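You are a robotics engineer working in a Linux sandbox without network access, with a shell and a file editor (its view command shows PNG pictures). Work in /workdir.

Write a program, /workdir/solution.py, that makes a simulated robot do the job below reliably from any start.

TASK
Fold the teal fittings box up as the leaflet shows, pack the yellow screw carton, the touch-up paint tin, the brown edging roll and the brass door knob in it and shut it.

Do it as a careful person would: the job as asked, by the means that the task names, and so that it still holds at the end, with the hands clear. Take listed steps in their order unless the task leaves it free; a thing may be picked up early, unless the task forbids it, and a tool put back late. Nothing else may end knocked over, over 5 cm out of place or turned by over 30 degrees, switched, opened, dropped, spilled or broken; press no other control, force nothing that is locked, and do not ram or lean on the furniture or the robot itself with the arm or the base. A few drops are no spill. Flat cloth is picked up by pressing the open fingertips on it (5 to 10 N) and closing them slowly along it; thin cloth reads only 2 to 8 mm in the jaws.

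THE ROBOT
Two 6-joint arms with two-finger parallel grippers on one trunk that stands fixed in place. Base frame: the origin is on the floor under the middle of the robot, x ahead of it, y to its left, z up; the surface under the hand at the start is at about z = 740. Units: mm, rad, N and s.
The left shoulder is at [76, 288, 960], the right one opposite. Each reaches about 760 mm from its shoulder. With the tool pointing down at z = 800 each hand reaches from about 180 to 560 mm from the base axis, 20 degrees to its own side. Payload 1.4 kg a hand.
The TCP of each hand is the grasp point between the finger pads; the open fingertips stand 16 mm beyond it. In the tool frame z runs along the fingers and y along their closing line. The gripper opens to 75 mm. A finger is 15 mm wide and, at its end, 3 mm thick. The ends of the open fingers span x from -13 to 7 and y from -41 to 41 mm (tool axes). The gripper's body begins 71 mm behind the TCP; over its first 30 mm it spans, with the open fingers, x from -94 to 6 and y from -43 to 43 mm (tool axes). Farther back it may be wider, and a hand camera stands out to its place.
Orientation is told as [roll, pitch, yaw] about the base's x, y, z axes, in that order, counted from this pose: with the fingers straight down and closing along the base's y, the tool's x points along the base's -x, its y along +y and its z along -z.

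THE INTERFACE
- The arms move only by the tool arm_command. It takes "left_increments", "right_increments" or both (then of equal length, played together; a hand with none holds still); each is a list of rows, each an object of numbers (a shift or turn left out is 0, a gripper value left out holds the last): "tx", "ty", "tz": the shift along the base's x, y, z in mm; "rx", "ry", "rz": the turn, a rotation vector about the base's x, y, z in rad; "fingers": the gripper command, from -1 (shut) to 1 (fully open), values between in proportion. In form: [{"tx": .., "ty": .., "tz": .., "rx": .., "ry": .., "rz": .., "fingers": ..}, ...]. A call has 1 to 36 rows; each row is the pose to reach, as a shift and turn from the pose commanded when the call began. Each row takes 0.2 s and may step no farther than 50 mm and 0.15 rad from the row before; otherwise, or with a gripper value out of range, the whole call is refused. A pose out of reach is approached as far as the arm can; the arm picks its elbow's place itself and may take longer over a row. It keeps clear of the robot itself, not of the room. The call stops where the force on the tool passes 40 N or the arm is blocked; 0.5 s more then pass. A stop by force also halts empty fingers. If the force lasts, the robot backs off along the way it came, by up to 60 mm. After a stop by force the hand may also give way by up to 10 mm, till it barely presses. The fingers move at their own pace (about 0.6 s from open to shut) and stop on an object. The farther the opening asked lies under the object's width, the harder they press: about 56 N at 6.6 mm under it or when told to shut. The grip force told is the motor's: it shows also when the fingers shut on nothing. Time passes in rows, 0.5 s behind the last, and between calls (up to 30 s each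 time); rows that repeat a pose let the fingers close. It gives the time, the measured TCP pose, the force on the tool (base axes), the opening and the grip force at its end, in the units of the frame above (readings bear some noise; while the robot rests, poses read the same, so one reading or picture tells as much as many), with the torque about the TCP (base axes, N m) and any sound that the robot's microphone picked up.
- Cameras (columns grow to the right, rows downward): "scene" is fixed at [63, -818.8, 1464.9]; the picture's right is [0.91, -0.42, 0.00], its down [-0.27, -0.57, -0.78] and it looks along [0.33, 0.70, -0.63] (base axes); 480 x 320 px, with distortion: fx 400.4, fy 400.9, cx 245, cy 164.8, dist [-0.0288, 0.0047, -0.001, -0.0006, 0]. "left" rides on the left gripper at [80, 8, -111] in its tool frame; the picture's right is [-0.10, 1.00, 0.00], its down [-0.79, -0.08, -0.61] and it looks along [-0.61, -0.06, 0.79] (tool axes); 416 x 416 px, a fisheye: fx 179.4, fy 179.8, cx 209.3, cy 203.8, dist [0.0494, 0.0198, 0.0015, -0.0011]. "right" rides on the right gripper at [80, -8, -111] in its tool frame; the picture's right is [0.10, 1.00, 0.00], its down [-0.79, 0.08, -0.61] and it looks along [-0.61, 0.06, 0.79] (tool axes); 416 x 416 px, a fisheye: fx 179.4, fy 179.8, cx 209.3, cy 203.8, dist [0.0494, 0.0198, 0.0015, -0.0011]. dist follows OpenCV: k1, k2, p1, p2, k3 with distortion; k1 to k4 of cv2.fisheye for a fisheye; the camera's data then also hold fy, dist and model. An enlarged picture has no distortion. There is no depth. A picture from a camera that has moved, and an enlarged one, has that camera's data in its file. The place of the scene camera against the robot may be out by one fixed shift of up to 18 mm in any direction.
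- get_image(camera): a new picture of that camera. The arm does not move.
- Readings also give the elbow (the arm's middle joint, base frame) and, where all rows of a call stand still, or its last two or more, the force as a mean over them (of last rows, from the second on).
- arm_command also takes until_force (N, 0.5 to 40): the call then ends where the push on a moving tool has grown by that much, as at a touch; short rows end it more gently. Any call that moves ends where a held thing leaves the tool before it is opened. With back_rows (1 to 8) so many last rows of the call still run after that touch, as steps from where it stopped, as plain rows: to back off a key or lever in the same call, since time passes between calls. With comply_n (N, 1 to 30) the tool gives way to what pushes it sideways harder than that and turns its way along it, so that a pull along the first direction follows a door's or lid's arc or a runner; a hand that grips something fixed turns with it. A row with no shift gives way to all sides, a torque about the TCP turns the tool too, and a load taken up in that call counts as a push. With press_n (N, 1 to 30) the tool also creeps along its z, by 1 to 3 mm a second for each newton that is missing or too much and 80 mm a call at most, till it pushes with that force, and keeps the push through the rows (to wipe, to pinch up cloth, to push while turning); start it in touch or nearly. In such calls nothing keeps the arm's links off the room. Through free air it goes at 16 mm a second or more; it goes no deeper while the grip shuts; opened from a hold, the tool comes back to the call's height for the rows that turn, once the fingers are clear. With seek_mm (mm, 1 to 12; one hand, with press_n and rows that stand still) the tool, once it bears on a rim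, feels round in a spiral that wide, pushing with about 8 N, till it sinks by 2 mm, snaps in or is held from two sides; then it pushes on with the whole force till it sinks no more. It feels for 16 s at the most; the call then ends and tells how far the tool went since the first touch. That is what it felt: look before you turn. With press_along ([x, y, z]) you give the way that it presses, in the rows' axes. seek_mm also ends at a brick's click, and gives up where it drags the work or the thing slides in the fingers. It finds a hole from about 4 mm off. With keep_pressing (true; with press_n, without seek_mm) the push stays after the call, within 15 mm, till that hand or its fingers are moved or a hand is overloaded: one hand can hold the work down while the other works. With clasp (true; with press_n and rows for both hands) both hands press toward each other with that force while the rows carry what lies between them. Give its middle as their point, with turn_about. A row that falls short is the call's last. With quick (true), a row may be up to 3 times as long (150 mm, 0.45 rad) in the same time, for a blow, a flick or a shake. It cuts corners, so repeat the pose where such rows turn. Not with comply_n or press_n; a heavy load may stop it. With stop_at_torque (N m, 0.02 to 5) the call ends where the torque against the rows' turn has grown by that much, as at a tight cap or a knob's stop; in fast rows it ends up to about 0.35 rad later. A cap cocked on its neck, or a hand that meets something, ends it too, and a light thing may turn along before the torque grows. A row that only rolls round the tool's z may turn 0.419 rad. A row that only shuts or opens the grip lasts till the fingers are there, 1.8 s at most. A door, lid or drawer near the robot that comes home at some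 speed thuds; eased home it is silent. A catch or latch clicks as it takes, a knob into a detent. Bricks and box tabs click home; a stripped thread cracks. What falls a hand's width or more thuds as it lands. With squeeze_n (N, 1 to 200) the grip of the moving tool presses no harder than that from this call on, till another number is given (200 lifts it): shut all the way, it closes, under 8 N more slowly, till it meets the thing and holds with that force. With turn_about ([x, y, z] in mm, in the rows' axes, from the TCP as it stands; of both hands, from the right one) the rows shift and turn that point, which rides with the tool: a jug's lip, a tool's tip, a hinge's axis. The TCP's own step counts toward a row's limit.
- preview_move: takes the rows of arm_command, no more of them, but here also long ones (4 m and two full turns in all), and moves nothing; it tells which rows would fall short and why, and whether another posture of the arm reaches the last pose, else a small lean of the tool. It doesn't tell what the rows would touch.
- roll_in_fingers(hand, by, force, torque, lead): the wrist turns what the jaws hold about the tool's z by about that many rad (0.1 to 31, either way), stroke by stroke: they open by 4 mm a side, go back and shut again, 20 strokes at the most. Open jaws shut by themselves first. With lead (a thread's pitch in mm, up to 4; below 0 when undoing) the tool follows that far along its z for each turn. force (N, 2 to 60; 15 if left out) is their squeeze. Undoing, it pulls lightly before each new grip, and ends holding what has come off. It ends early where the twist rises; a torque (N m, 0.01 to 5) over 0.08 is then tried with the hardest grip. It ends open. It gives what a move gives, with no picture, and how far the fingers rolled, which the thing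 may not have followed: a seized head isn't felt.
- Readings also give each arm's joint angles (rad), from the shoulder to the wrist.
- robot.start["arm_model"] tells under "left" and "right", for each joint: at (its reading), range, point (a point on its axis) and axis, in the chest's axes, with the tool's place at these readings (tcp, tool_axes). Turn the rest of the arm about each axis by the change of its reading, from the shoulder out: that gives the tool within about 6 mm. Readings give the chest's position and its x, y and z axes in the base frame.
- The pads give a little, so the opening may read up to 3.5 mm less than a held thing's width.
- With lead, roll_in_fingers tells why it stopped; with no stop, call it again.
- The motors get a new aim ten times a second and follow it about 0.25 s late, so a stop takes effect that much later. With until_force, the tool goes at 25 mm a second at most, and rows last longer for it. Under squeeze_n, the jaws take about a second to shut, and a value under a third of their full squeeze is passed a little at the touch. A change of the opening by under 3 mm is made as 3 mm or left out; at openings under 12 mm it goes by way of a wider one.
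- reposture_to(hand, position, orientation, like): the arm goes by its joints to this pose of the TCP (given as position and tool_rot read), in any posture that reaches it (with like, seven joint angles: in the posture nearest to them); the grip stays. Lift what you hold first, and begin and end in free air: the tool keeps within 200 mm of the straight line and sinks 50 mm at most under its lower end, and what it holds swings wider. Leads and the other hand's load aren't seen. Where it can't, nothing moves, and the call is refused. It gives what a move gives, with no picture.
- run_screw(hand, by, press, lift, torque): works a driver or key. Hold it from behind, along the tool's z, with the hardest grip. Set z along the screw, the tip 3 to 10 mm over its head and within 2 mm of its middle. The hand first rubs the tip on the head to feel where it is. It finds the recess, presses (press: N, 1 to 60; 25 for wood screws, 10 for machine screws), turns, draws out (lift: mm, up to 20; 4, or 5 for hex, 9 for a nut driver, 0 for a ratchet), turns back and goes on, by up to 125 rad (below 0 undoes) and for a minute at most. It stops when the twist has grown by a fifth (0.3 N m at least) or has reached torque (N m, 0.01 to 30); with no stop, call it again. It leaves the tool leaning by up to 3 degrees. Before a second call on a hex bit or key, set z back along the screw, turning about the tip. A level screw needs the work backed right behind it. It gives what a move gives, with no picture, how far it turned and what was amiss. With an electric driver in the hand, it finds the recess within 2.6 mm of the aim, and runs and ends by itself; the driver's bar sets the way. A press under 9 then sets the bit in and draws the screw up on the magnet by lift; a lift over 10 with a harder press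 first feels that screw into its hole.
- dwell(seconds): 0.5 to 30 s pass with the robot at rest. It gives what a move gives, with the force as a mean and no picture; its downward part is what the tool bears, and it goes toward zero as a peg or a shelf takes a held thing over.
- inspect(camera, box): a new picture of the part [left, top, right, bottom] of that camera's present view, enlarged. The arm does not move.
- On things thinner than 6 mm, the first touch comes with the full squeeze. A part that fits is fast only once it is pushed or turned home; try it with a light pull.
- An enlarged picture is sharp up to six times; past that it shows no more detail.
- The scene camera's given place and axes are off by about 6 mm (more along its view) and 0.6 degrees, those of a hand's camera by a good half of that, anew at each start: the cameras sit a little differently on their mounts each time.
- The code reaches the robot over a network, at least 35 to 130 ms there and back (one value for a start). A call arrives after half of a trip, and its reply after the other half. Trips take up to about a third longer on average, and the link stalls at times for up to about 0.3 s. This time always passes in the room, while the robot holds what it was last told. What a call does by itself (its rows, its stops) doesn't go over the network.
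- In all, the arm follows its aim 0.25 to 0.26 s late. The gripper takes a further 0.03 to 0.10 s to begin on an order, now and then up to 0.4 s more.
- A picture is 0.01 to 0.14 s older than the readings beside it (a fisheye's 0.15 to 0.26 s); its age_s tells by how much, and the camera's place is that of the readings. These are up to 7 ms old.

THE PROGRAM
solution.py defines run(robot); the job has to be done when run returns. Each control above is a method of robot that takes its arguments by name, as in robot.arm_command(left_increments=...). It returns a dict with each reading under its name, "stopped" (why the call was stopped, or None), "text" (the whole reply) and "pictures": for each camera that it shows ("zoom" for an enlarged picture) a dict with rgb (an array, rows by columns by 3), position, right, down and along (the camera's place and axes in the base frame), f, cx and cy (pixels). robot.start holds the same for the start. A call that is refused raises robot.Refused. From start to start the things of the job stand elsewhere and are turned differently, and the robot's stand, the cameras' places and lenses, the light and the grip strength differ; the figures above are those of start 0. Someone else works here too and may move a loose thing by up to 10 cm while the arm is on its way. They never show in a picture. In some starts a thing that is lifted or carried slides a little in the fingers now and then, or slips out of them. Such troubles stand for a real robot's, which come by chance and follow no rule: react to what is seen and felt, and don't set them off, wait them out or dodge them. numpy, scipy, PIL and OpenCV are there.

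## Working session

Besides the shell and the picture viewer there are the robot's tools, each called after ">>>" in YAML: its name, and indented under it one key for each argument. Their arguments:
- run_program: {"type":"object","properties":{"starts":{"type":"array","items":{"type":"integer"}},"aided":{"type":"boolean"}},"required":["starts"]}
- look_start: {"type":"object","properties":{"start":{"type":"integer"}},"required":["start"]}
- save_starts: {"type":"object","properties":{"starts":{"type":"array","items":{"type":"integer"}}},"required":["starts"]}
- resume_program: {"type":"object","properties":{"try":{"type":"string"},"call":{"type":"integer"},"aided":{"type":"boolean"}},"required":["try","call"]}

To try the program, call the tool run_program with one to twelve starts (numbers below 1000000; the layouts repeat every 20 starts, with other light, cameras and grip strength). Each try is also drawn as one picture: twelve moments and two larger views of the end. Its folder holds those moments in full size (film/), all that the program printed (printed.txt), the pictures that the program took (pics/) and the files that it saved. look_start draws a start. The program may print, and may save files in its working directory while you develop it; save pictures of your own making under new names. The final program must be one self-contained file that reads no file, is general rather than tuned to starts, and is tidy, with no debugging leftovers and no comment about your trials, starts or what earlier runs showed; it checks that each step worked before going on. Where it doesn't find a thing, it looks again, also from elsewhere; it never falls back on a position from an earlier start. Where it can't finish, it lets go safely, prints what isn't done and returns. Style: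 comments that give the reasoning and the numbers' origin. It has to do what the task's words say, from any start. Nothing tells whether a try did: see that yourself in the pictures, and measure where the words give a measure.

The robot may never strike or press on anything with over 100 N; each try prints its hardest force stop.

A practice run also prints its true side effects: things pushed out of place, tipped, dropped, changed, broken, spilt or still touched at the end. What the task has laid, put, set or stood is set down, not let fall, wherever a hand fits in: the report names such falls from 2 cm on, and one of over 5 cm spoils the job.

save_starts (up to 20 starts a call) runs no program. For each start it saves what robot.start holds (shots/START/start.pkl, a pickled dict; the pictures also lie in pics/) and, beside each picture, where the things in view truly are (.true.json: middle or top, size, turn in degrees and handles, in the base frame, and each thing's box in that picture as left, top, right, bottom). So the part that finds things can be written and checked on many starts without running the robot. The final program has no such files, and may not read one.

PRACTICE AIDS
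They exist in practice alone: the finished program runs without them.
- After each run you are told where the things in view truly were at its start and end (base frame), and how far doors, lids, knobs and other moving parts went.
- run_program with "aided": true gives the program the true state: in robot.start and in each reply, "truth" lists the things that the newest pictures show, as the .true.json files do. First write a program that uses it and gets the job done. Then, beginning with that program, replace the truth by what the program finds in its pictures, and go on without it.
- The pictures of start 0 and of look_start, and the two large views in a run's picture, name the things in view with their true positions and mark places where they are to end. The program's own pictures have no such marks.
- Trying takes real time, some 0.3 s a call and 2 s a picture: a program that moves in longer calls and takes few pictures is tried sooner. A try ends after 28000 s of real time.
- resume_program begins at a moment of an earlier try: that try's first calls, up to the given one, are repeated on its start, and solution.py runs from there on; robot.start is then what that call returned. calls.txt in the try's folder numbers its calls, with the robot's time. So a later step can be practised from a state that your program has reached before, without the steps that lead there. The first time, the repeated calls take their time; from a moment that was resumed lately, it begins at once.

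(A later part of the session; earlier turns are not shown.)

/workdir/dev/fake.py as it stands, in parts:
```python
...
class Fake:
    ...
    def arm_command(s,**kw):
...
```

```bash
cd /workdir; cat src/p6_worker.py src/p5_room.py
```

```text
# ---------------------------------------------------------------- choosing a way

# One way to make a move: the hand, its key poses in the frame of the box or a thing, its opening, its
# clearance from the card, a handicap in mm of clearance, and what the move needs to know to go this way.
Option = namedtuple('Option', 'side poses gap free cost choice')
BOTH = (LEFT, RIGHT)
ON_TABLE = table_pose(0, 0, 0)


def options(sides, poses, gap, card, cost, choice):
    """The same poses for each of these hands; the fingers may touch the card, the rest of the hand not."""
    poses = np.array(poses)
    free = gap_between(apply(poses, hand_centres(gap)[FINGER_BALLS:]), HAND[FINGER_BALLS:, 3], card, 0).min()
    return [Option(side, poses, gap, min(AMPLE, 2 * free + 8), cost, choice) for side in sides]


def card_points(angles, without=()):
    """The card in the box's own frame."""
    return Shape((0, 0, 0), angles).points(without) - [0, 0, TABLE]


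def mirrored(side, x, y, z, heading, tilt, roll):
    """A pose given for the left hand, for either hand."""
    return shift(x, y * side, z) @ pointing(heading * side, tilt, roll * side)


def backed(pose, distance):
    return pose @ shift(0, 0, -distance)


def raised(pose, height):
    return shift(0, 0, height) @ pose


# ---------------------------------------------------------------- getting about and looking

# Out of the other arm's way, with the camera turned to the box.
REST = (310, 430, 860, 15, 0, -42)
# First the table from high up, then the blank from low down, in poses as varied as those of the work.
HIGH_VIEWS = [(340, 230, 930, -20, 0, 0), (440, 150, 900, -70, 0, 0), (490, 260, 900, 0, 30, 0),
              (420, 260, 900, 85, 0, 0), (400, 420, 900, 10, 0, 0)]
LOW_VIEWS = [(420, 110, 820, 0, 20, -40), (490, 60, 830, -25, 35, 0), (430, 60, 820, 0, 25, 35),
             (380, 40, 820, -30, 0, 0), (420, 80, 820, 55, -15, 0), (340, 120, 820, -110, 0, 0)]
WIDE_REACHES = (50, 30, 18, 10, 5, 3)       # for the pictures of an arm whose errors aren't known yet


class Worker:
    """Moves about and looks, whatever the job."""

    def __init__(self, robot):
        self.motion = Motion(robot)
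        self.arms = self.motion.arms
        self.eyes = Eyes(self.arms)
        self.room = Room(self.arms)
        self.gains = {camera: white_balance(picture) for camera, picture in robot.start['pictures'].items()}
        self.scene = View(robot.start['pictures']['scene'], self.gains['scene'])
        self.loose = NONE_LOOSE             # the creases that were worked on since the last look

    @property
    def box(self):
        return self.eyes.box

    def other(self, arm):
        return self.arms[-arm.side]

    def way(self, pose, gap=None, push=NO_PUSH):
        """A way-point given in the box's frame."""
        return Way(self.box.pose @ pose, gap, self.box.pose[:3, :3] @ push)

    def ways(self, poses):
        return [self.way(pose) for pose in poses]

    def move(self, arm, ways, **pace):
        self.motion.move({arm: ways}, **pace)

    def rate(self, option, places, things=()):
        """The option's tightest margin, less its handicap, with its frame at each of these places."""
        poses = table_pose(*np.transpose(places))[:, None] @ option.poses
        return np.minimum(self.room.clearance(option.side, poses, option.gap, things).min(1), option.free) - option.cost

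    def choose(self, choices, place=None, beside=None, things=None):
        """The best option here, and its rating; beside is the pose or poses that the other hand has meanwhile."""
        place = self.box.place if place is None else place
        ratings = []
        for option in choices:
            rating = self.rate(option, [place], self.room.things if things is None else things)[0]
            if beside is not None:
                centres, radii, _ = balls(-option.side, np.reshape(beside, (-1, 4, 4)), 10)
                apart = gap_between(*balls(option.side, table_pose(*place) @ option.poses, option.gap)[:2],
                                    centres.reshape(-1, 3), np.tile(radii, len(centres)))
                rating = min(rating, apart.min() - option.cost)
            ratings.append(rating)
        return choices[np.argmax(ratings)], max(ratings)

    def card(self):
        """Points on the card, wherever its loose creases may be."""
        fixed, _, shapes = self.eyes.guesses(self.loose, 12)
        return np.vstack([self.box.points()[::2]] + [shape.points(fixed)[::5] for shape in shapes])

    def route(self, arm, goal):
        """Up, across by the joints and down again, as low as the box, the room and the other arm allow."""
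        start, other = arm.aim(), self.other(arm)
        others = balls(other.side, other.aim(), other.width)[:2]
        card, home = self.card(), np.array([330, 330 * arm.side])
        best = -np.inf, None
        for back, height in itertools.product((0, 50, 120), (815, 850, 890, 940, 1000)):
            ends = [make_pose(pose[:3, :3], [*(pose[:2, 3] + back * unit(home - pose[:2, 3])), max(pose[2, 3], height)])
                    for pose in (start, goal)]
            first, last = solve(arm.side, np.array(ends))
            across = chain(arm.side, np.linspace(first, last, int(abs(last - first).max() / 0.15) + 2))[0]
            poses = np.array([blend(start, ends[0], 0.6), *across, blend(goal, ends[1], 0.6)])
            centres, radii, _ = balls(arm.side, poses, max(arm.gap, 40))
            # Near its two ends a path may be as close to the card as they are.
            leeway = np.maximum(0, 45 - np.minimum(*[norm(poses[:, :3, 3] - end[:3, 3]) for end in (start, goal)]))
            score = min(AMPLE, self.room.clearance(arm.side, poses, arm.gap, self.room.things).min(),
                        gap_between(centres, radii, *others).min() - 15,
                        (gap_between(centres, radii, card, 0) + leeway).min()) - height / 60 - back / 30
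            if score > best[0]:
                best = score, across
        across = best[1]
        rows = np.cumsum([0] + [rows_between(*pair, 41, 7.3) for pair in zip(across, across[1:])])
        stations = np.interp(sweep(0, rows[-1], 1), rows, np.arange(len(rows)))
        return [blend(across[int(at)], across[int(np.ceil(at))], at % 1) for at in stations] + [goal]

    def travel(self, arm, goal, gap=None):
        arm.bias = np.zeros(6)
        self.move(arm, [Way(pose, gap) for pose in self.route(arm, goal)], step=43, turn=7.7, hold=1,
                  squeeze=None if gap is None else 200)
        if not arm.in_step:
            self.motion.get_in_step(arm)

    def rest(self, arm):
        pose = mirrored(arm.side, *REST)
        if norm(arm.aim()[:3, 3] - pose[:3, 3]) > 20:
            self.travel(arm, pose, 75)

    def picture(self, arm):
        return View(self.motion.call('get_image', camera=arm.name)['pictures'][arm.name], self.gains[arm.name], arm)

    def scene_picture(self):
        """The scene camera's view of the box, enlarged."""
        self.scene.correct(self.eyes.state)
        pixels = self.scene.project(self.box.points())
        low, high = np.clip([pixels.min(0) - 25, pixels.max(0) + 25], 0, self.scene.rgb.shape[1::-1]).astype(int)
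        reply = self.motion.call('inspect', camera='scene', box=[*low.tolist(), *high.tolist()])
        return View(reply['pictures']['zoom'], self.gains['scene'])

    def tour(self, arm, poses):
        """Pictures from those of these poses that are clear of the room."""
        for numbers in poses:
            pose = mirrored(arm.side, *numbers)
            if self.room.clearance(arm.side, pose, 75) > 0:
                self.travel(arm, pose, 75)
                yield self.picture(arm)
        self.rest(arm)

    def survey(self):
        """Find the blank, learn the errors of the arms and cameras from it, and map the table."""
        for arm in self.arms.values():
            self.motion.get_in_step(arm)
        self.rest(self.arms[RIGHT])
        high = [view for arm in self.arms.values() for view in self.tour(arm, HIGH_VIEWS)]
        self.eyes.aim(high)
        self.eyes.expect_place(self.eyes.search(high, np.arange(-180, 180, 6)), 35)
        for view in high:
            self.eyes.admit([view])
            self.eyes.fit([view], WIDE_REACHES)
        self.eyes.admit(high)
        self.room.chart(high, self.box)
        for arm in self.arms.values():
            views = [view for view in high if view.side == arm.side]
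            for view in self.tour(arm, LOW_VIEWS):
                views.append(view)
                self.eyes.admit([view])
                self.eyes.fit([view])
            self.eyes.fit_mount(views)
        scene = [self.scene_picture()]
        self.eyes.admit(scene + high)
        self.eyes.fit(scene, WIDE_REACHES)
        self.look()
        self.room.charted = True
        return high

    def look(self, slack=8):
        """See where the box and its loose creases are, from where the hands stand."""
        views = [self.picture(arm) for arm in self.arms.values()] + [self.scene_picture()]
        if not self.eyes.track(views, slack, self.loose):
            raise Trouble('the box does not look as expected')
        self.loose = NONE_LOOSE

    def glance(self, arm):
        """A picture from where the hand is corrects the moves that follow."""
        if not self.eyes.track([self.picture(arm)], 3):
            raise Trouble('the box has moved')

    def hover(self, arm, pose, gap):
        self.travel(arm, self.box.pose @ pose, gap)
        self.glance(arm)

    def view_pose(self, arm, target):
        """A clear pose with the camera 25 cm from a point, looking at it aslant."""
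        heading = np.degrees(np.arctan2(target[1] - FOOT * arm.side, target[0] - 60))
        card, choices = self.card() - [0, 0, TABLE], []
        for turn, tilt, distance in itertools.product((0, -30, 30), (25, 40, 10), (130, 180, 230)):
            pose = shift(*target - [0, 0, TABLE]) @ pointing(heading + turn, tilt) @ shift(-80, 0, -distance)
            choices += options([arm.side], [pose, backed(pose, -70)], 75, card, len(choices) / 4, pose)
        return ON_TABLE @ self.choose(choices, (0, 0, 0), self.other(arm).aim())[0].choice

    def find_box(self):
        """Look from both sides, and search the whole table if the box is not about where it was."""
        views = [self.scene_picture()]
        for arm in self.arms.values():
            views.append(self.picture(arm))
            self.travel(arm, self.view_pose(arm, apply(self.box.pose, [50, 0, 20])), 75)
            views.append(self.picture(arm))
            self.rest(arm)
        for _ in range(4):
            if self.eyes.track(views, 10, self.loose):
                self.loose = NONE_LOOSE
                return
            self.eyes.expect_place(self.eyes.search(views, np.arange(-60, 61, 5), self.loose), 10)
        raise Trouble('the box is not to be found')


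# ---------------------------------------------------------------- the things to pack

def yellowness(view):
    return np.clip(((view.rgb[..., 1] - view.rgb[..., 2]) / (view.rgb.sum(-1) + 30) - 0.08) / 0.08, 0, 1)


def tealness(view):
    return np.clip(-view.warmth / 0.15, 0, 1)


def brownness(view):
    red, green, _ = np.moveaxis(cv2.GaussianBlur(view.rgb, (0, 0), 0.7), -1, 0)
    return np.clip(((red - green) / (red + green + 1) - 0.12) / 0.06, 0, 1)


def lightness(view):
    return np.log(view.rgb[..., 1] + 10)


def drabness(view):
    """Neither teal nor yellow."""
    return (1 - tealness(view)) * (1 - yellowness(view))


def teal_lightness(view):
    """The tin's lid is a paler teal than the card."""
    teal = view.warmth < -0.05
    return np.where(teal, lightness(view), np.median(lightness(view)[teal]))


# A thing shows by a colour: on a face at a height, with half-sizes (one if round) and a hole, and some way
# down its sides.  The least contrast that counts is some 60 % of what a good picture gives.
Mark = namedtuple('Mark', 'colour height half hole skirt least')
# Its mark from afar, from close by and in the box, the width that is gripped, and its place in the box (u, v).
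Thing = namedtuple('Thing', 'far near boxed width slot')
CARTON = Mark(yellowness, 24, (31, 21), 0, 24, 0.55)
TIN = Mark(tealness, 30, (21,), 0, 4, 0.5)
KNOB = Mark(yellowness, 19, (16,), 0, 4, 0.5)
ROLL_FACE = Mark(brownness, 22, (27,), 0, 22, 0.2)
THINGS = {
    'screw carton': Thing(CARTON, CARTON, CARTON, 42, (31, 45)),
    'paint tin': Thing(TIN, TIN, TIN._replace(colour=teal_lightness, least=0.42), 42, (-27, 40)),
    # The roll is nearly the table's colour, but its core is a light ring.
    'edging roll': Thing(ROLL_FACE, Mark(lightness, 22, (15,), 12, 0, 0.2),
                         ROLL_FACE._replace(colour=drabness, least=0.45), 54, (33, -42)),
    'door knob': Thing(KNOB, KNOB, KNOB, 32, (-25, -42)),
}


def mark_pattern(mark, yaw, drift, cell):
    """Weights that give the mean colour on the mark less the mean around it; drift is where its foot appears."""
    around = np.arange(-60, 61, cell)
    inside = np.zeros((len(around),) * 2, np.float32)
    for part in np.linspace(0, mark.skirt / mark.height, 6):
        x, y = around[None] - part * drift[0], around[:, None] - part * drift[1]
        if len(mark.half) == 1:
            depth = mark.half[0] - np.hypot(x, y)
        else:
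            depth = np.minimum(mark.half[0] - abs(x * cosd(yaw) + y * sind(yaw)),
                               mark.half[1] - abs(y * cosd(yaw) - x * sind(yaw)))
        inside = np.maximum(inside, np.clip(depth / cell + 0.5, 0, 1))
    inside *= np.hypot(around[None], around[:, None]) >= mark.hole
    border = 2 * int((4 if mark.hole else 10) / cell) + 1
    rim = cv2.dilate(inside, cv2.getStructuringElement(cv2.MORPH_ELLIPSE, (border, border))) - inside
    return (inside / inside.sum() - rim / rim.sum()).astype(np.float32)


def best_match(seen, mark, xs, ys, yaws, drift=(0, 0), allowed=True):
    yaws = yaws if len(mark.half) > 1 else [0]
    scores = np.array([cv2.filter2D(seen.astype(np.float32), -1, mark_pattern(mark, yaw, drift, xs[1] - xs[0]))
                       for yaw in yaws]) * allowed
    turn, row, column = np.unravel_index(scores.argmax(), scores.shape)
    return np.array([xs[column], ys[row], yaws[turn]], float), scores.max()


def pinpoint(mark, view, near, floor=0):
    """The mark's place within 32 mm of where it is thought to be, and its contrast, from one close picture."""
    around = np.arange(-90, 91)
    xs, ys = near[0] + around, near[1] + around
    points = ground(xs, ys, floor + mark.height)
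    seen = view.sample(mark.colour(view), points)
    drift = (view.eye[:2] - near[:2]) * mark.height / (view.eye[2] - TABLE - floor)
    allowed = np.hypot(around[None], around[:, None]) < 32
    place, _ = best_match(seen, mark, xs, ys, np.arange(0, 180, 12), drift, allowed)
    return best_match(seen, mark, xs, ys, place[2] + np.arange(-8, 9, 2), drift, allowed)


def spot(thing, views, allowed):
    """The thing's place on the whole table, or None; steep, near views count most, and the best has to confirm it."""
    points = ground(MAP_X, MAP_Y, thing.far.height)
    weights = np.array([view.in_sight(points) * (view.eye[2] - TABLE) ** 2 / norm(points - view.eye) ** 4 for view in views])
    seen = np.array([view.sample(thing.far.colour(view), points) for view in views])
    seen = (seen * weights).sum(0) / (weights.sum(0) + 1e-8)
    found = []
    for _ in range(4):
        guess, contrast = best_match(seen, thing.far, MAP_X, MAP_Y, np.arange(0, 180, 15), allowed=allowed)
        around = norm(points[..., :2] - guess[:2]) < 40
        place, close_contrast = pinpoint(thing.near, views[weights[:, around].min(1).argmax()], guess)
        found.append((contrast / thing.far.least + close_contrast / thing.near.least, place))
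        allowed = allowed & ~around
    score, place = max(found, key=lambda candidate: candidate[0])
    return place if score > 2 else None


# ---------------------------------------------------------------- keeping clear

# The hand as balls in the fingertips' frame: x, y, z, radius, and the share of the opening added to y.
HAND = np.array([(x, y * k, z, radius, share * k) for x, y, z, radius, share in (
    (0, 0, -8, 8, 0.5), (-30, 4, -42, 12, 0.5), (-4, 6, -45, 11, 0.5), (-4, 11, -78, 12, 0.5), (-84, 10, -82, 12, 0.5),
    (-91, 43, -124, 12, 0), (-3, 55, -113, 12, 0), (-47, 50, -118, 12, 0)) for k in (1, -1)]
                + [(-47, 0, -150, 38, 0), (-47, 0, -217, 55, 0), (86, 0, -135, 22, 0), (50, 0, -151, 10, 0), (20, 0, -158, 10, 0)])
FINGER_BALLS = 6
# The robot keeps its hands off its mounting block (front, top) and the arms' feet (radius, top), as preview_move tells.
BLOCK, COLUMN, OWN_MARGIN = (160, 860), (56, 1015), 10
THING_RADIUS = 34
AMPLE = 20                                  # mm of clearance past which more is no better


def hand_centres(gap):
    return HAND[:, :3] + np.outer(HAND[:, 4], [0, gap, 0])


def balls(side, poses, gap):
    """Centres and radii of balls that hold the hand and the forearm, and the joint angles."""
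    joints = solve(side, poses)
    pivots = chain(side, joints)[1]
    hand = apply(poses, hand_centres(gap))
    forearm = pivots[..., 3:4, :] + np.linspace(0, 1, 5)[:, None] * (pivots[..., 2:3, :] - pivots[..., 3:4, :])
    return np.concatenate([hand, forearm], -2), np.r_[HAND[:, 3], 60, [38] * 4], joints


def gap_between(centres, radii, others, other_radii):
    """Least distance between two sets of balls, for each of a stack of the first."""
    distances = norm(centres[..., :, None, :] - others[..., None, :, :])
    return (distances - radii[:, None] - other_radii).min((-1, -2))


def off_body(points):
    """Distance from the block and the feet."""
    x, y, z = np.moveaxis(points, -1, 0)
    beside = np.array([x - BLOCK[0], np.hypot(x - 60, abs(y) - FOOT) - COLUMN[0]])
    above = np.array([z - BLOCK[1], z - COLUMN[1]])
    return (np.hypot(np.maximum(beside, 0), np.maximum(above, 0)) + np.minimum(np.maximum(beside, above), 0)).min(0)


def cell_of(points):
    return tuple(np.clip((points[..., k] - axis[0]) / CELL + 0.5, 0, len(axis) - 1).astype(int)
                 for k, axis in ((1, MAP_Y), (0, MAP_X)))


class Room:
    """What stands on the table, and where the table ends."""

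    def __init__(self, arms):
        self.arms = arms
        self.free = np.full((len(MAP_Y), len(MAP_X)), 200.0)    # distance to anything that must stay untouched
        self.bare = self.free                                   # distance to anything that isn't bare table
        self.charted = False
        self.edge = (0, 0)                                      # the near edge, as x = a y + b
        self.things = {}                                        # name: x, y, yaw
        self.barred = []                                        # (side, pose) that the robot would not go to

    def chart(self, views, box):
        """Table is what shows as wood from several sides; what never does, beyond the near edge, stands on it."""
        points = ground(MAP_X, MAP_Y, 0)
        seen = np.array([card_or_wood(view.sample(view.warmth, points)) for view in views])
        sight = np.array([view.in_sight(points) for view in views])
        wood = ((seen < 0) & sight).sum(0) >= np.maximum(0.4 * sight.sum(0), 1)
        blank = np.isfinite(box.depth(np.array([400, 0, 1e5]), points.reshape(-1, 3) - [400, 0, 1e5]))
        table = cv2.morphologyEx((wood | blank.reshape(wood.shape)).astype(np.uint8), cv2.MORPH_OPEN, np.ones((5, 5)))
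        rows = abs(MAP_Y) < 450
        ys, xs = MAP_Y[rows], MAP_X[table[rows].argmax(1)]
        slope = np.median((xs[100:] - xs[:-100]) / (100 * CELL))
        self.edge = slope, np.median(xs - slope * ys)
        self.bare = CELL * distance_transform_edt(cv2.morphologyEx(table, cv2.MORPH_CLOSE, np.ones((3, 3))))
        # Patches narrower than 60 mm are the things to pack, their shadows and the table's joints.
        taken = ((table == 0) & (self.inside_edge(points) > 120)).astype(np.uint8)
        self.free = CELL * distance_transform_edt(cv2.morphologyEx(taken, cv2.MORPH_OPEN, np.ones((15, 15))) == 0)

    def distance(self, points, things=()):
        """From the fixtures, and from these things."""
        return np.min([self.free[cell_of(points)]]
                      + [norm(points[..., :2] - self.things[name][:2]) - THING_RADIUS for name in things], 0)

    def inside_edge(self, points):
        return points[..., 0] - np.polyval(self.edge, points[..., 1])

    def clearance(self, side, poses, gap=40, things=()):
        """The tightest margin at each pose, in mm; a joint's last rad counts as 150 mm."""
        centres, radii, joints = balls(side, poses, gap)
        z = centres[..., 2]
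        # The robot's own limits go by what its joints read, not by where the hand truly is.
        joints = joints - self.arms[side].errors[:6]
        margins = [150 * (np.minimum(joints - JOINT_LOW, JOINT_HIGH - joints) - 0.05),
                   130 * (1 - np.cos(joints[..., 2:3] - 0.24)) / 0.7 - 6,       # what reach is left
                   off_body(apply(chain(side, joints)[0], hand_centres(gap))) - HAND[:, 3] - OWN_MARGIN,
                   off_body(centres[..., :len(HAND), :]) - HAND[:, 3],
                   2 * (z - radii - TABLE)[..., FINGER_BALLS:],
                   np.maximum(self.distance(centres), z - TABLE - 280) - radii - 8]
        margins += [np.maximum(norm(centres[..., :2] - self.things[name][:2]) - THING_RADIUS, z - TABLE - 30) - radii
                    for name in things]
        margins += [norm(centres - balls(side, pose, gap)[0]).max(-1, keepdims=True) / 2 - 16
                    for barred_side, pose in self.barred if barred_side == side]
        return np.concatenate(margins, -1).min(-1)
```

```bash
cd /workdir; cat src/p4_eyes.py
```

```text
# ---------------------------------------------------------------- seeing

# The filter's state: the box's place, its creases, then per arm 21 joint errors and
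# the camera's mount (shift, turn), and last the scene camera's mount.
PLACE, ANGLES = slice(0, 3), slice(3, 3 + len(CREASES))
ERRORS = {LEFT: slice(17, 38), RIGHT: slice(38, 59)}
MOUNT = {LEFT: slice(59, 65), RIGHT: slice(65, 71), None: slice(71, 77)}
LEFTOVER = 0.003                            # rad a joint that no model of the arm explains
ARM_GUESS = [0] * 6 + [-0.002, -0.001, -0.001, -0.0015, 0, -0.0005] + [0.002, 0.0075, 0.007] + [0] * 6
ARM_DOUBT = [0.04] * 6 + [0.002] * 6 + [0.002, 0.004, 0.005] + [LEFTOVER] * 6
WOOD = np.array([130, 103, 85])             # the table's colour in neutral light
# Warmth is red against green and blue: the card reads about -0.3, wood 0.14 and the grey robot 0.
TEAL_BELOW, WOOD_ABOVE = -0.17, 0.07
FINGER_CORNER = (5, 39.6, 0)                # of the open fingers, as the hand's camera sees them


def warmth_of(rgb):
    red, rest = rgb[..., 0], rgb[..., 1:].mean(-1)
    return (red - rest) / (red + rest + 30)


def white_balance(picture):
    """Gains that undo a camera's colour cast; most of what is warm in a picture is the table."""
    rgb = cv2.blur(np.asarray(picture['rgb'], np.float32), (5, 5))
    wood = rgb[(warmth_of(rgb) > 0.06) & (rgb[..., 0] > 70)]
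    return (WOOD / np.median(wood, 0) if len(wood) > 1000 else np.ones(3)).astype(np.float32)


class View:
    """A picture, with what is needed to correct its camera's pose."""

    def __init__(self, picture, gains, arm=None):
        self.side = arm and arm.side
        self.rgb = np.asarray(picture['rgb'], np.float32) * gains
        self.teal = self.rgb[..., 1:].mean(-1) - self.rgb[..., 0]
        self.warmth = warmth_of(cv2.GaussianBlur(self.rgb, (0, 0), 0.7))
        self.focal = np.array([picture['f'], picture.get('fy', picture['f'])])
        self.middle = np.array([picture['cx'], picture['cy']]) - 0.5     # pixel 0 has its middle at 0.5
        self.lens = picture['dist'] if picture.get('model') == 'fisheye' else None
        axes = Rotation.from_matrix(np.c_[picture['right'], picture['down'], picture['along']]).as_matrix()
        self.given = self.pose = make_pose(axes, picture['position'])
        if arm:
            self.joints, self.terms = arm.joints, arm.error_terms(arm.joints)
            self.on_tip = np.linalg.inv(chain(arm.side, arm.joints)[0]) @ self.given

    def correct(self, state):
        mount = state[MOUNT[self.side]]
        pose = self.given
        if self.side:
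            tip, self.pivots, self.axes = chain(self.side, self.joints + self.terms @ state[ERRORS[self.side]])
            pose = tip @ self.on_tip
        self.pose = pose @ make_pose(Rotation.from_rotvec(mount[3:]).as_matrix(), mount[:3])
        self.eye = self.pose[:3, 3]

    def bend(self, angle):
        return angle * np.polyval([*self.lens[::-1], 1], angle ** 2)

    def project(self, points, pose=None):
        pose = self.pose if pose is None else pose
        local = (points - pose[:3, 3]) @ pose[:3, :3]
        if self.lens is None:
            scale = 1 / np.maximum(local[..., 2], 1e-3)
        else:
            off_axis = norm(local[..., :2]) + 1e-9
            scale = self.bend(np.minimum(np.arctan2(off_axis, local[..., 2]), 1.6)) / off_axis
        return self.middle + self.focal * local[..., :2] * scale[..., None]

    def sample(self, image, points, pose=None):
        pixels = self.project(points, pose)
        return map_coordinates(image, [pixels[..., 1], pixels[..., 0]], order=1)

    def in_sight(self, points):
        """Within the lens's circle, and not behind the hand's own gripper."""
        x, y = np.moveaxis((self.project(points) - self.middle) / self.focal, -1, 0)
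        return (np.hypot(x, y) < 1.12) & ((y < -0.15) | (abs(x) > 0.75) | ((y < 0.3) & (abs(x) < 0.17)))

    def verdicts(self):
        """Rays through every third pixel that shows card (+1) or wood (-1)."""
        verdict = card_or_wood(self.warmth[::3, ::3])
        rows, columns = np.nonzero(verdict)
        flat = (np.c_[columns, rows] * 3 - self.middle) / self.focal
        if self.lens is not None:
            angles = np.linspace(0, 1.5, 60)
            flat = unit(flat) * np.tan(np.interp(norm(flat), self.bend(angles), angles))[:, None]
        return np.c_[flat, np.ones(len(flat))] @ self.pose[:3, :3].T, verdict[rows, columns]

    def camera_slopes(self, points, across):
        """How far each point seems to move along its direction, per unit of each state that moves the camera."""
        slopes = np.zeros((len(points), MOUNT[None].stop))
        slopes[:, MOUNT[self.side]] = -np.c_[across @ self.pose[:3, :3],
                                             np.cross(points - self.eye, across) @ self.pose[:3, :3]]
        if self.side:
            slopes[:, ERRORS[self.side]] = -turn_slopes(points, across, self.pivots, self.axes) @ self.terms
        return slopes

    def expect_edges(self, shape):
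        """The edges that should show: outlines against the table, and cut edges against more card."""
        frames = shape.frames[EDGE_OWNER, :3, :3]
        outward, face = np.einsum('nij,nj->ni', frames, EDGE_NORMAL), frames[:, :, 2]
        points = shape.edges()
        rays = points - self.eye
        pixel = norm(rays) / self.focal[0]
        across = unit(np.cross(rays, np.cross(outward, face)))
        cut_width = CARD * -(unit(rays) * outward).sum(1) * EDGE_CUT
        margin = across * np.maximum(2.5 * pixel, 3)[:, None]
        in_front, before, behind = (shape.depth(self.eye, rays + k * margin) for k in (0, -1, 1))
        visible = in_front > 1 - 6 / norm(rays)
        outline = visible & (np.isfinite(before) != np.isfinite(behind))
        line = visible & np.isfinite(before + behind) & (cut_width > np.maximum(0.8 * pixel, 1.5))
        across[np.isfinite(behind)] *= -1
        # The tan core of a cut edge shows from 0.4 mm above the card's middle; else the near face bounds the teal.
        points = points - face * (np.sign((rays * face).sum(1)) * np.where(cut_width > 0, 0.4 * outline, CARD / 2))[:, None]
        keep = outline | line
        return points[keep], across[keep], pixel[keep], line[keep], EDGE_OWNER[keep]

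    def find_edges(self, shape, covariance, reach, ignored=()):
        """Slopes, offsets (mm) and their doubts for the edges found within reach (mm) of where they should be."""
        points, across, pixel, line, owner = self.expect_edges(shape)
        slopes = self.camera_slopes(points, across)
        hinges = np.array([shape.frames[PARTS.index(part)] @ PANELS[part].hinge for part in CREASES])
        slopes[:, :2] = across[:, :2]
        slopes[:, 2:3] = np.radians(turn_slopes(points, across, shape.pose[None, :3, 3], shape.pose[None, :3, 2]))
        slopes[:, ANGLES] = np.radians(turn_slopes(points, across, hinges[:, :3, 3], hinges[:, :3, 0])) * CARRIES[owner]
        limit = np.minimum(reach, 3 * np.sqrt(((slopes @ covariance) * slopes).sum(1))) / pixel + 1.5
        steps = np.arange(-np.ceil(limit.max(initial=1)) - 3, np.ceil(limit.max(initial=1)) + 3.1, 0.5)
        tracks = points[:, None] + across[:, None] * (pixel[:, None] * steps)[..., None]
        teal, warmth = self.sample(self.teal, tracks), self.sample(self.warmth, tracks)
        card_before, card_behind = warmth[:, :-12] < TEAL_BELOW, warmth[:, 12:] < TEAL_BELOW
        outline_score = (teal[:, 4:-8] - teal[:, 8:-4]) * (card_before & (warmth[:, 12:] > WOOD_ABOVE))
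        line_score = (np.minimum(warmth[:, 6:-6] - warmth[:, :-12], warmth[:, 6:-6] - warmth[:, 12:]) * 200
                      * (card_before & card_behind))
        score = np.where(line[:, None], line_score, outline_score)
        score = score * (score > 12) * np.clip(1 - (steps[6:-6] / limit[:, None]) ** 4, 0, 1)
        best, index = score.argmax(1), np.arange(len(score))
        window = best[:, None] + np.arange(1, 12)
        fall, rise = teal[index[:, None], window], warmth[index[:, None], window]
        high, low = fall[:, :2].mean(1), fall[:, -2:].mean(1)
        rise = np.maximum(rise - rise[:, [0, -1]].max(1)[:, None], 0) + 1e-6
        fine = np.where(line, rise @ np.arange(-5, 6) / rise.sum(1),
                        np.clip((fall.mean(1) - low) / np.maximum(high - low, 1), 0, 1) * 11 - 5.5) / 2
        found = (score[index, best] > 0) & ~np.isin(owner, [PARTS.index(part) for part in ignored])
        return slopes[found], ((steps[best + 6] + fine) * pixel)[found], np.hypot(0.8 * pixel, 1.0)[found]

    def outline_tally(self, shape):
        """How many points of the outline the picture bears out, and how many it belies."""
        points, across, pixel, line, _ = self.expect_edges(shape)
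        margin = across * (2.5 * pixel + 2)[:, None]
        inside, outside = (card_or_wood(self.sample(self.warmth, (points + k * margin)[~line])) for k in (-1, 1))
        return np.array([(inside - outside == 2).sum(), ((inside < 0) | (outside > 0)).sum()])


def card_or_wood(warmth):
    return (warmth < TEAL_BELOW).astype(np.float32) - (warmth > WOOD_ABOVE)


def turn_slopes(points, across, pivots, axes):
    """How far points move along their directions per rad of turn about each axis."""
    return np.einsum('njk,jk->nj', np.cross(points[:, None] - pivots, across[:, None]), axes)


def ground(xs, ys, height):
    return np.stack(np.broadcast_arrays(xs[None], ys[:, None], TABLE + height), -1)


CELL = 4                                    # mm, of all maps of the table
MAP_X, MAP_Y = np.arange(100, 900, CELL), np.arange(-700, 700, CELL)


# Creases that may be anywhere, and sets of angles to try for them.
Loose = namedtuple('Loose', 'creases choices')
NONE_LOOSE = Loose([], [()])


class Eyes:
    """The Kalman filter."""

    def __init__(self, arms):
        self.arms = arms
        self.rigid = []                     # creases that can't move any more
        self.state = np.array([400, 0, 0] + [0] * len(CREASES) + ARM_GUESS * 2 + [0] * 18, float)
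        self.covariance = np.diag(np.square([30, 30, 5] + [0.2] * len(CREASES) + ARM_DOUBT * 2
                                            + ([3] * 3 + [0.005] * 3) * 2 + [12] * 3 + [0.01] * 3))
        self.publish()

    def publish(self):
        self.box = Shape(self.state[PLACE], zip(CREASES, self.state[ANGLES]))
        for side, arm in self.arms.items():
            arm.errors = self.state[ERRORS[side]].copy()

    def forget(self, index, value, doubt):
        self.covariance[index, :] = self.covariance[:, index] = 0
        self.state[index], self.covariance[index, index] = value, doubt ** 2

    def expect(self, part, angle, doubt):
        self.forget(ANGLES.start + CREASES.index(part), angle, doubt)
        self.publish()

    def expect_place(self, place, doubt):
        for index, value in enumerate(place):
            self.forget(index, value, doubt if index < 2 else doubt / 3)
        self.publish()

    def doubt(self, part):
        index = ANGLES.start + CREASES.index(part)
        return np.sqrt(self.covariance[index, index])

    def admit(self, views):
        """A hand in a new pose has new leftover errors."""
        for view in views:
            if view.side:
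                for index in range(ERRORS[view.side].stop - 6, ERRORS[view.side].stop):
                    self.forget(index, 0, LEFTOVER)
        self.aim(views)

    def aim(self, views):
        self.publish()
        for view in views:
            view.correct(self.state)

    def fit(self, views, reaches=(25, 12, 6, 3), ignored=()):
        """The filter's update, iterated while the search for edges narrows and outliers lose weight."""
        prior, prior_weight = self.state.copy(), np.linalg.inv(self.covariance)
        for reach in reaches:
            slopes, offsets, doubts = map(np.concatenate, zip(
                *[view.find_edges(self.box, self.covariance, reach, ignored) for view in views]))
            step = np.zeros(len(prior))
            for _ in range(6):
                weights = 1 / (1 + ((offsets - slopes @ step) / np.maximum(doubts, reach / 4)) ** 2) / doubts ** 2
                weight = prior_weight + slopes.T @ (slopes * weights[:, None])
                step = np.linalg.solve(weight, slopes.T @ (weights * offsets) - prior_weight @ (self.state - prior))
            self.state += step
            self.aim(views)
        self.covariance = np.linalg.inv(weight)

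    def guesses(self, loose, most=1000):
        """The parts that stay, those that hang on the loose creases, and the box for some choices of their angles."""
        moving = moved_by(loose.creases)
        return [part for part in PARTS if part not in moving], moving, [
            Shape(self.box.place, {**self.box.angles, **dict(zip(loose.creases, np.atleast_1d(angles)))})
            for angles in loose.choices[::1 + len(loose.choices) // most]]

    def scan(self, views, loose):
        """Of the choices for the loose creases, take the one whose outline covers most card and least wood."""
        fixed, moving, shapes = self.guesses(loose)
        # Where the outlines tell nothing, the expected angles win: a degree counts as 3 mm^2.
        scores = -3 * norm([[shape.angles[part] - self.box.angles[part] for part in loose.creases] for shape in shapes])
        for view in views:
            rays, verdicts = view.verdicts()
            free = np.isinf(self.box.depth(view.eye, rays, fixed))
            rays, verdicts = rays[free], verdicts[free]
            area = (3 * norm(self.box.pose[:3, 3] - view.eye) / view.focal[0]) ** 2
            scores += [min(area, 25) * verdicts[np.isfinite(shape.depth(view.eye, rays, moving))].sum() for shape in shapes]
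        for part in loose.creases:
            self.expect(part, shapes[scores.argmax()].angles[part], 5)

    def search(self, views, turns, loose=NONE_LOOSE):
        """Slide and turn the outline over the whole table, as each camera sees it; loose parts may hide its border."""
        x, y, yaw = self.box.place
        fixed, moving, shapes = self.guesses(loose, 12)
        around = np.arange(-90, 91) * CELL
        patch = ground(x + around, y + around, CARD).reshape(-1, 3)
        scores = np.zeros((len(turns), len(MAP_Y), len(MAP_X)))
        for view in views:
            seen = card_or_wood(view.sample(view.warmth, ground(MAP_X, MAP_Y, CARD)))
            inside = np.isfinite(self.box.depth(view.eye, patch - view.eye, fixed)).reshape(181, 181)
            hidden = np.isfinite([shape.depth(view.eye, patch - view.eye, moving) for shape in shapes])
            border = cv2.dilate(inside.astype(np.uint8), np.ones((13, 13))) & ~hidden.any(0).reshape(181, 181)
            pattern = np.where(inside, 1, -border.astype(np.float32))
            for score, turn in zip(scores, turns):
                turned = cv2.warpAffine(pattern, cv2.getRotationMatrix2D((90, 90), -float(turn), 1), (181, 181))
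                score += cv2.filter2D(seen, -1, turned, borderType=cv2.BORDER_CONSTANT)
        turn, row, column = np.unravel_index(scores.argmax(), scores.shape)
        return MAP_X[column], MAP_Y[row], yaw + turns[turn]

    def track(self, views, slack, loose=NONE_LOOSE):
        """Follow the box, which may have slid by some slack (mm); loose creases may be at any of their choices."""
        self.admit(views)
        before = self.state.copy(), self.covariance.copy()
        self.covariance[ANGLES, ANGLES] += np.diag([(slack / 6) ** 2 * (part not in self.rigid) for part in CREASES])
        if loose.creases:
            self.expect_place(self.box.place, slack)
            self.fit(views, ignored=moved_by(loose.creases))
            self.scan(views, loose)
        self.expect_place(self.box.place, slack)
        self.fit(views)
        if self.agrees(views):
            return True
        self.state, self.covariance = before
        self.aim(views)
        return False

    def agrees(self, views):
        borne_out, belied = sum(view.outline_tally(self.box) for view in views)
        return borne_out >= 15 and belied < 0.12 * borne_out

    def fit_mount(self, views):
        """The open fingertips stand in every picture of a hand and show how its camera really sits."""
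        view, offsets = views[0], np.arange(-12, 12, 0.25)
        for sign in (1, -1):
            corner = np.array(FINGER_CORNER) * [1, sign, 1]
            right = unit(np.cross(view.on_tip[:3, 1], corner - view.on_tip[:3, 3]))
            down = unit(np.cross(corner - view.on_tip[:3, 3], right))
            patch = corner + offsets[None, :, None] * right + offsets[:, None, None] * down
            # Only the finger is dark in all the pictures.
            light = np.percentile([v.sample(v.rgb.sum(-1), patch, v.on_tip) for v in views], 70, axis=0)
            dark = light < (np.percentile(light[-30:], 10) + np.median(light[:15])) / 2
            top = np.argmax(dark.sum(1) >= 6)
            if not 0 < top < 80:
                continue
            seen = np.array([offsets[np.nonzero(dark[top:top + 10])[1]].mean(), offsets[top]])
            across, arm = np.array([right, down]), corner - view.on_tip[:3, 3]
            slopes = np.zeros((2, len(self.state)))
            slopes[:, MOUNT[view.side]] = -np.c_[across @ view.on_tip[:3, :3], np.cross(arm, across) @ view.on_tip[:3, :3]]
            gain = self.covariance @ slopes.T @ np.linalg.inv(slopes @ self.covariance @ slopes.T + 0.4 ** 2 * np.eye(2))
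            self.state += gain @ (seen - slopes @ self.state)
            self.covariance -= gain @ slopes @ self.covariance
        self.publish()
```

```bash
cd /workdir; ls runs | tail -8; tail -n 60 runs/052_start0/full.txt | cut -c1-170 | head -60; echo; cat runs/053_start0/printed.txt | cut -c1-200 | head -30; cat solution.py | tail -30
```

```text
046_start0
047_start0
048_start0
049_start0
050_start0
051_start0
052_start0
053_start0
803 travel<travel<hover r -96,-10,65 lag -3,3,-1 F -0,-1,3 w0.0 
804 see glance<hover<shut OK 187,1 at 384,-10,44 by -0,2,-1 err 10,4,0
805 shut<stepped r -81,-8,35 lag -3,1,-2 F -4,0,1 w0.0 
806 travel<travel<hover l 259,29,71 lag -3,3,-1 F -7,6,1 w0.0 
807 see glance<hover<shut OK 151,2 at 383,-8,46 by -1,2,1 err 9,6,2
808 shut<stepped l 1,40,96 lag 18,-6,12 F 4,0,6 w0.0 bw90.5 lid41.0
809 shut<stepped l 176,32,147 lag -1,1,-1 F -5,5,-1 w0.0 bw43.2 lid17.7
809 TROUBLE shutting the lid a wing is caught on the side
810 release_all<recover l 185,47,176 lag -1,0,-1 F -3,3,-2 w19.9 lid17.4
811 release_all<recover r -84,-7,67 lag 1,2,2 F 0,-0,-4 w19.9 lid16.7
812 travel<travel<rest l 262,359,120 lag -2,0,-1 F -0,-1,0 w75.0 bw41.1 lid16.7
813 travel<travel<rest r -352,-244,120 lag -2,1,-0 F 1,3,0 w75.0 lid16.7
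816 travel<travel<find_box l 50,4,217 lag -1,1,-2 F 0,5,-2 w75.0 bw41.1 lid16.7
818 travel<travel<rest l 262,359,120 lag 1,1,-0 F -5,-1,0 w75.0 lid16.7
820 travel<travel<find_box r 47,0,217 lag -3,1,-2 F -7,-1,-1 w75.0 bw41.1 lid16.7
822 travel<travel<rest r -352,-244,120 lag -1,1,-2 F 1,2,-0 w75.0 lid16.7
822 see find_box<recover OK 845,7 at 382,-11,48 by -1,-3,3 err 9,2,0 bw 40/41.1 lid 17/16.7
822 -- shutting the lid 1541.3
823 travel<travel<hover l -10,100,64 lag 2,1,-0 F 1,2,1 w40.5 
824 see glance<hover<take_hold OK 127,2 at 383,-12,48 by 1,-1,-0 err 10,1,0
825 take_hold<hold_side<shut l 0,98,27 lag -1,3,-2 F -0,1,2 w40.5 
826 grip_card<take_hold<hold_side l 0,98,27 lag -1,2,-3 F -1,-0,3 w2.1 
827 let_go<travel<rest l -16,101,85 lag -0,0,1 F 2,5,-2 w75.0 
828 travel<travel<rest l 282,348,120 lag -1,-1,-2 F -4,-1,-0 w75.0 
829 travel<travel<hover r -9,-100,64 lag -0,3,-4 F -2,0,2 w40.0 
830 see glance<hover<take_hold OK 153,0 at 381,-11,48 by -2,1,0 err 9,1,0
831 take_hold<hold_side<shut r -0,-98,27 lag -2,1,-2 F -3,1,2 w40.0 
832 grip_card<take_hold<hold_side r 0,-98,27 lag -1,1,-2 F -2,1,2 w2.1 
833 let_go<travel<hover r -15,-101,85 lag -3,3,-3 F 0,-0,-3 w74.8 
834 travel<travel<hover r -96,-10,65 lag -2,1,-2 F 0,-0,2 w0.0 
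835 see glance<hover<shut OK 167,1 at 383,-11,48 by 2,1,-0 err 10,2,1
836 shut<stepped r -81,-10,35 lag -3,2,-2 F -4,0,1 w0.0 
837 travel<travel<hover l 207,31,133 lag -1,1,-2 F -3,6,-1 w0.0 
838 see glance<hover<shut OK 250,0 at 381,-8,48 by -1,3,0 err 8,5,1
839 shut<stepped l 1,40,96 lag 1,-3,1 F 1,-4,3 w0.0 bw90.5 lid59.3
840 shut<stepped r -110,-50,85 lag 0,1,2 F 1,-0,-5 w0.0 bw90.5 lid59.3
841 see glance<shut<stepped OK 162,0 at 382,-10,48 by 0,-2,0 err 8,2,1
842 shut<stepped l -6,40,83 lag 3,-1,1 F 1,-0,4 w0.0 bw90.5 lid68.5
842 shut<stepped r -92,-50,76 lag -1,2,-1 F -3,-0,4 w0.0 bw90.5 lid68.5
843 settle<shut<stepped l -6,40,83 lag 2,-1,-1 F 1,6,2 w0.0 bw90.5 lid69.9
844 settle<shut<stepped r -91,-48,76 lag -2,-1,-0 F -2,1,-3 w0.0 bw90.5 lid69.9
845 settle<shut<stepped r -92,-50,76 lag 1,1,0 F -2,1,2 w0.0 bw90.5 lid70.0
846 shut<stepped r -59,-50,76 lag -6,-1,-5 F -6,-2,1 w0.0 lid70.1
847 shut<stepped l -12,40,65 lag 2,-1,1 F 1,1,2 w0.0 lid81.1
847 shut<stepped r -63,-50,62 lag -4,-1,-3 F 2,1,1 w0.0 lid81.1
848 shut<stepped r -110,-50,110 lag 2,0,5 F 1,2,-4 w0.0 bw90.5 lid81.2
849 shut<stepped l -14,40,51 lag 2,-0,-2 F 2,-1,10 w0.0 bw90.5 lid92.2
850 lift_off<shut<stepped l -12,40,119 lag -2,2,-2 F 0,4,-3 w0.0 bw82.8 lid64.4
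851 travel<travel<rest r -362,-225,120 lag 0,2,0 F 1,3,-1 w74.8 bw82.8 lid64.2
852 travel<travel<rest l 282,345,120 lag 0,-1,-1 F -2,-0,1 w74.8 bw51.6 lid51.1
855 see look<shut<stepped OK 536,1 at 382,-11,49 by -0,-1,0 err 9,2,1 bw 49/51.6 lid 54/51.1
855 -- shutting the lid 1607.3
856 travel<travel<hover r -96,-10,65 lag -3,2,-2 F -0,-0,3 w0.0 
857 see glance<hover<shut OK 172,0 at 382,-10,48 by 0,1,-1 err 9,3,0
858 shut<stepped r -81,-10,35 lag -3,1,-4 F -2,0,3 w0.0 
859 travel<travel<hover l 101,40,151 lag -3,1,-1 F -0,0,-1 w0.0 
860 see glance<hover<shut OK 153,0 at 380,-9,49 by -1,1,0 err 7,4,1
861 shut<stepped l 1,40,96 lag 37,-7,17 F 7,-0,12 w0.0 bw63.2 lid61.2
862 shut<stepped l 196,32,118 lag -1,1,-1 F -5,5,0 w0.0 bw51.9 lid51.4
862 TROUBLE shutting the lid a wing is caught on the side

start z805.2 l92.2 bw90.5 lf88.2 llw87.8 rlw87.8 lbe90.0 ls89.4 wt83.0 
pic  l92.2 bw90.5 lf88.2 llw87.8 rlw87.8 lbe90.0 ls89.4 wt83.0 
up z806.2 l92.2 bw90.5 lf88.2 llw87.8 rlw87.8 lbe90.0 ls89.5 wt83.0 
up z806.5 l92.2 bw90.5 lf88.1 llw87.8 rlw87.8 lbe90.0 ls89.5 wt83.0 
up z806.5 l92.4 bw90.0 lf87.8 llw87.8 rlw87.8 lbe89.6 ls89.5 wt83.0 
up z806.7 l92.5 bw90.0 lf87.7 llw87.8 rlw87.8 lbe89.6 ls89.5 wt83.0 
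up z807.6 l92.5 bw90.0 lf87.7 llw87.8 rlw87.8 lbe89.6 ls89.5 wt83.0 
up z808.8 l92.5 bw90.0 lf87.7 llw87.8 rlw87.8 lbe89.6 ls89.5 wt83.0 
up z811.0 l92.5 bw90.0 lf87.7 llw87.8 rlw87.8 lbe89.6 ls89.5 wt83.0 
up z815.5 l92.5 bw90.0 lf87.7 llw87.8 rlw87.8 lbe89.6 ls89.5 wt83.0 
up z819.9 l92.5 bw90.0 lf87.7 llw87.8 rlw87.8 lbe89.6 ls89.5 wt83.0 
up z825.6 l92.5 bw90.0 lf87.7 llw87.8 rlw87.8 lbe89.6 ls89.5 wt83.0 
stays
def run(robot):
    def show(tag,r):
        odd=[l for l in r['text'].split('\n') if l and not l.startswith(('stops so far','t:','left_','right_','chest','left joints','right joints','taken'))]
        T={''.join(w[0] for w in t['name'][18:].split()):t['now'] for t in r.get('truth',[]) if 'now' in t}
        print(tag,'z%.1f'%r['left_position'][2] if 'left_position' in r else '',' '.join(f'{k}{T[k]}' for k in('l','bw','lf','llw','rlw','lbe','rbe','ls','rs','wt') if k in T),[o[:40] for o in odd] or '')
        return T
    show('start',robot.start)
    show('pic',robot.get_image(camera='left'))
    for hold in (0,25):
        if hold: show('held',robot.dwell(seconds=hold))
        up=0
        for dz in (16,5,4,3,3,3,3,4,5,6):
            T=show('up',robot.arm_command(left_increments=[{'tz':dz/2},{'tz':dz}])); up+=dz
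            if T.get('l',0)+T.get('bw',90)<166: break
        else:
            print('stays'); 
            return
        show('down',robot.arm_command(left_increments=[{'tz':-up*k/8} for k in range(1,9)]))
```

```bash
cd /workdir; cat > dev/xa.py <<'EOF'
def run(robot):
    def show(tag,r):
        odd=[l for l in r['text'].split('\n') if l and not l.startswith(('stops so far','t:','left_','right_','chest','left joints','right joints','taken'))]
        T={''.join(w[0] for w in t['name'][18:].split()):t['now'] for t in r.get('truth',[]) if 'now' in t}
        print(tag,'t%.1f'%r.get('t',0),'z%.1f'%r['left_position'][2] if 'left_position' in r else '',' '.join(f'{k}{T[k]}' for k in('l','bw','lf','llw','rlw','lbe','rbe','ls','rs') if k in T),[o[:40] for o in odd] or '')
        return T
    show('start',robot.start)
    quick=[{'tz':z} for z in (8,16,33,50,68,86)]
    T=show('quick',robot.arm_command(left_increments=quick))
    T=show('wait',robot.dwell(seconds=3))
    for hold in (1,5,25):
        show('down',robot.arm_command(left_increments=[{'tz':-86*k/16} for k in range(1,17)]))
        show('held',robot.dwell(seconds=hold))
        T=show('quick',robot.arm_command(left_increments=quick))
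        T=show('wait',robot.dwell(seconds=3))
EOF
cp dev/xa.py solution.py
```

```text
(no output)
```

>>> resume_program:
  try: "052_start0"
  call: 849
  aided: true

```text
start 0: the program ran to its end; ended at 1661 s after 14 calls; force stops 0; side effects: spares lid is still touched; picture: runs/054_start0/film.png
truly, at the start (base frame, mm): teal fittings box middle [331.0, -7.0, 741.0], turned -71.0 degrees; yellow screw carton middle [284.0, 270.0, 752.0], turned -108.0 degrees; teal fittings box inside top [332.0, -6.0, 743.0], turned -71.0 degrees; touch-up paint tin middle [196.0, 156.0, 755.0], turned -155.0 degrees; brown edging roll middle [515.0, -183.0, 751.0], turned -89.0 degrees; brass door knob middle [278.0, -347.0, 753.0], turned 77.0 degrees; teal fittings box left side middle [292.0, 108.0, 741.0], turned to 0.0 degrees (shut 90.0, open 0.0); teal fittings box left back ear middle [387.0, 140.0, 741.0], turned to 0.0 degrees (shut 90.0, open 0.0); teal fittings box back wall middle [426.0, 26.0, 741.0], turned to -0.0 degrees (shut 90.0, open 0.0); teal fittings box left front ear middle [195.0, 75.0, 741.0], turned to -0.0 degrees (shut 90.0, open 0.0); teal fittings box right front ear middle [272.0, -153.0, 741.0], turned to -0.0 degrees (shut 90.0, open 0.0); teal fittings box front wall middle [235.0, -39.0, 741.0], turned to -0.0 degrees (shut 90.0, open 0.0); teal fittings box right side middle [369.0, -121.0, 741.0], turned to 0.0 degrees (shut 90.0, open 0.0); teal fittings box wall top middle [209.0, -47.0, 741.0], turned to -0.0 degrees (shut 90.0, open 0.0); teal fittings box left lid wing middle [484.0, 162.0, 741.0], turned to 0.0 degrees (shut 90.0, open 0.0); teal fittings box lid middle [517.0, 56.0, 741.0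], turned to 0.0 degrees (shut 90.0, open 0.0)
truly, at the end (base frame, mm): teal fittings box middle [372.0, -13.0, 741.0], turned -43.0 degrees; teal fittings box inside top [373.0, -12.0, 743.0], turned -43.0 degrees; touch-up paint tin middle [326.0, -6.0, 758.0], turned -179.0 degrees; brown edging roll middle [429.0, -16.0, 754.0], turned -54.0 degrees; brass door knob middle [384.0, -62.0, 756.0], turned 65.0 degrees; teal fittings box left lid wing middle [308.0, 55.0, 806.0], turned to 87.3 degrees (shut 90.0, open 0.0); teal fittings box lid flap middle [333.0, -54.0, 836.0], turned to 86.3 degrees (shut 90.0, open 0.0); teal fittings box lid middle [383.0, 0.0, 821.0], turned to 69.4 degrees (shut 90.0, open 0.0); teal fittings box left side middle [301.0, 53.0, 766.0], turned to 89.4 degrees (shut 90.0, open 0.0); teal fittings box wall top middle [322.0, -67.0, 790.0], turned to 83.1 degrees (shut 90.0, open 0.0); teal fittings box inner wall middle [324.0, -64.0, 767.0], turned to 96.0 degrees (shut 90.0, open 0.0); teal fittings box front wall middle [319.0, -69.0, 766.0], turned to 89.4 degrees (shut 90.0, open 0.0); teal fittings box left back ear middle [371.0, 89.0, 766.0], turned to 89.2 degrees (shut 90.0, open 0.0); teal fittings box right lid wing middle [444.0, -71.0, 806.0], turned to 87.3 degrees (shut 90.0, open 0.0); teal fittings box back wall middle [426.0, 45.0, 766.0], turned to 84.2 degrees (shut 90.0, open 0.0); teal fittings box right side middle [443.0, -79.0, 766.0], turned to 89.4 degrees (shut 90.0, open 0.0)
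truly, parts that move: teal fittings box left side turns from 90 (shut) to 0 (open) degrees: 0 at the start, 0 to 89.5 on the way, 89.4 at the end; teal fittings box left back ear turns from 90 (shut) to 0 (open) degrees: 0 at the start, 0 to 90 on the way, 89.2 at the end; teal fittings box back wall turns from 90 (shut) to 0 (open) degrees: -0 at the start, -0 to 90.5 on the way, 84.2 at the end; teal fittings box left front ear turns from 90 (shut) to 0 (open) degrees: -0 at the start, -0 to -0 on the way, -0 at the end; teal fittings box right front ear turns from 90 (shut) to 0 (open) degrees: -0 at the start, -0 to -0 on the way, -0 at the end; teal fittings box front wall turns from 90 (shut) to 0 (open) degrees: -0 at the start, -0 to 89.4 on the way, 89.4 at the end; teal fittings box right side turns from 90 (shut) to 0 (open) degrees: 0 at the start, 0 to 89.5 on the way, 89.4 at the end; teal fittings box wall top turns from 90 (shut) to 0 (open) degrees: -0 at the start, -0 to 83.1 on the way, 83.1 at the end
start t1594.7 z805.2 l92.2 bw90.5 lf88.2 llw87.8 rlw87.8 lbe90.0 ls89.4 rs89.4 
quick t1596.5 z861.2 l68.7 bw84.0 lf86.8 llw87.3 rlw87.4 lbe89.2 ls89.5 rs89.5 
wait t1600.1 z861.6 l68.4 bw83.9 lf86.8 llw87.3 rlw87.3 lbe89.1 ls89.4 rs89.4 
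down t1604.0 z835.3 l78.1 bw85.7 lf86.4 llw87.5 rlw87.5 lbe89.3 ls89.4 rs89.4 
held t1605.6 z835.3 l78.1 bw85.7 lf86.4 llw87.5 rlw87.5 lbe89.3 ls89.4 rs89.4 
quick t1607.5 z861.3 l68.8 bw84.0 lf86.5 llw87.3 rlw87.4 lbe89.2 ls89.4 rs89.4 
wait t1611.1 z861.5 l68.7 bw84.0 lf86.5 llw87.3 rlw87.3 lbe89.2 ls89.4 rs89.4 
down t1614.9 z835.7 l78.2 bw85.7 lf86.3 llw87.5 rlw87.5 lbe89.3 ls89.4 rs89.4 
held t1620.6 z835.7 l78.2 bw85.7 lf86.3 llw87.5 rlw87.5 lbe89.3 ls89.4 rs89.4 
quick t1622.5 z860.4 l69.0 bw84.1 lf86.4 llw87.3 rlw87.3 lbe89.2 ls89.4 rs89.4 
wait t1626.1 z860.7 l68.9 bw84.0 lf86.4 llw87.3 rlw87.3 lbe89.2 ls89.4 rs89.4 
down t1629.9 z835.4 l78.2 bw85.7 lf86.2 llw87.5 rlw87.5 lbe89.3 ls89.4 rs89.4 
held t1655.5 z835.6 l78.2 bw85.7 lf86.2 llw87.5 rlw87.5 lbe89.3 ls89.4 rs89.4 
quick t1657.4 z859.3 l69.5 bw84.2 lf86.3 llw87.3 rlw87.3 lbe89.2 ls89.4 rs89.4 
wait t1661.0 z859.5 l69.4 bw84.2 lf86.3 llw87.3 rlw87.3 lbe89.2 ls89.4 rs89.4
```

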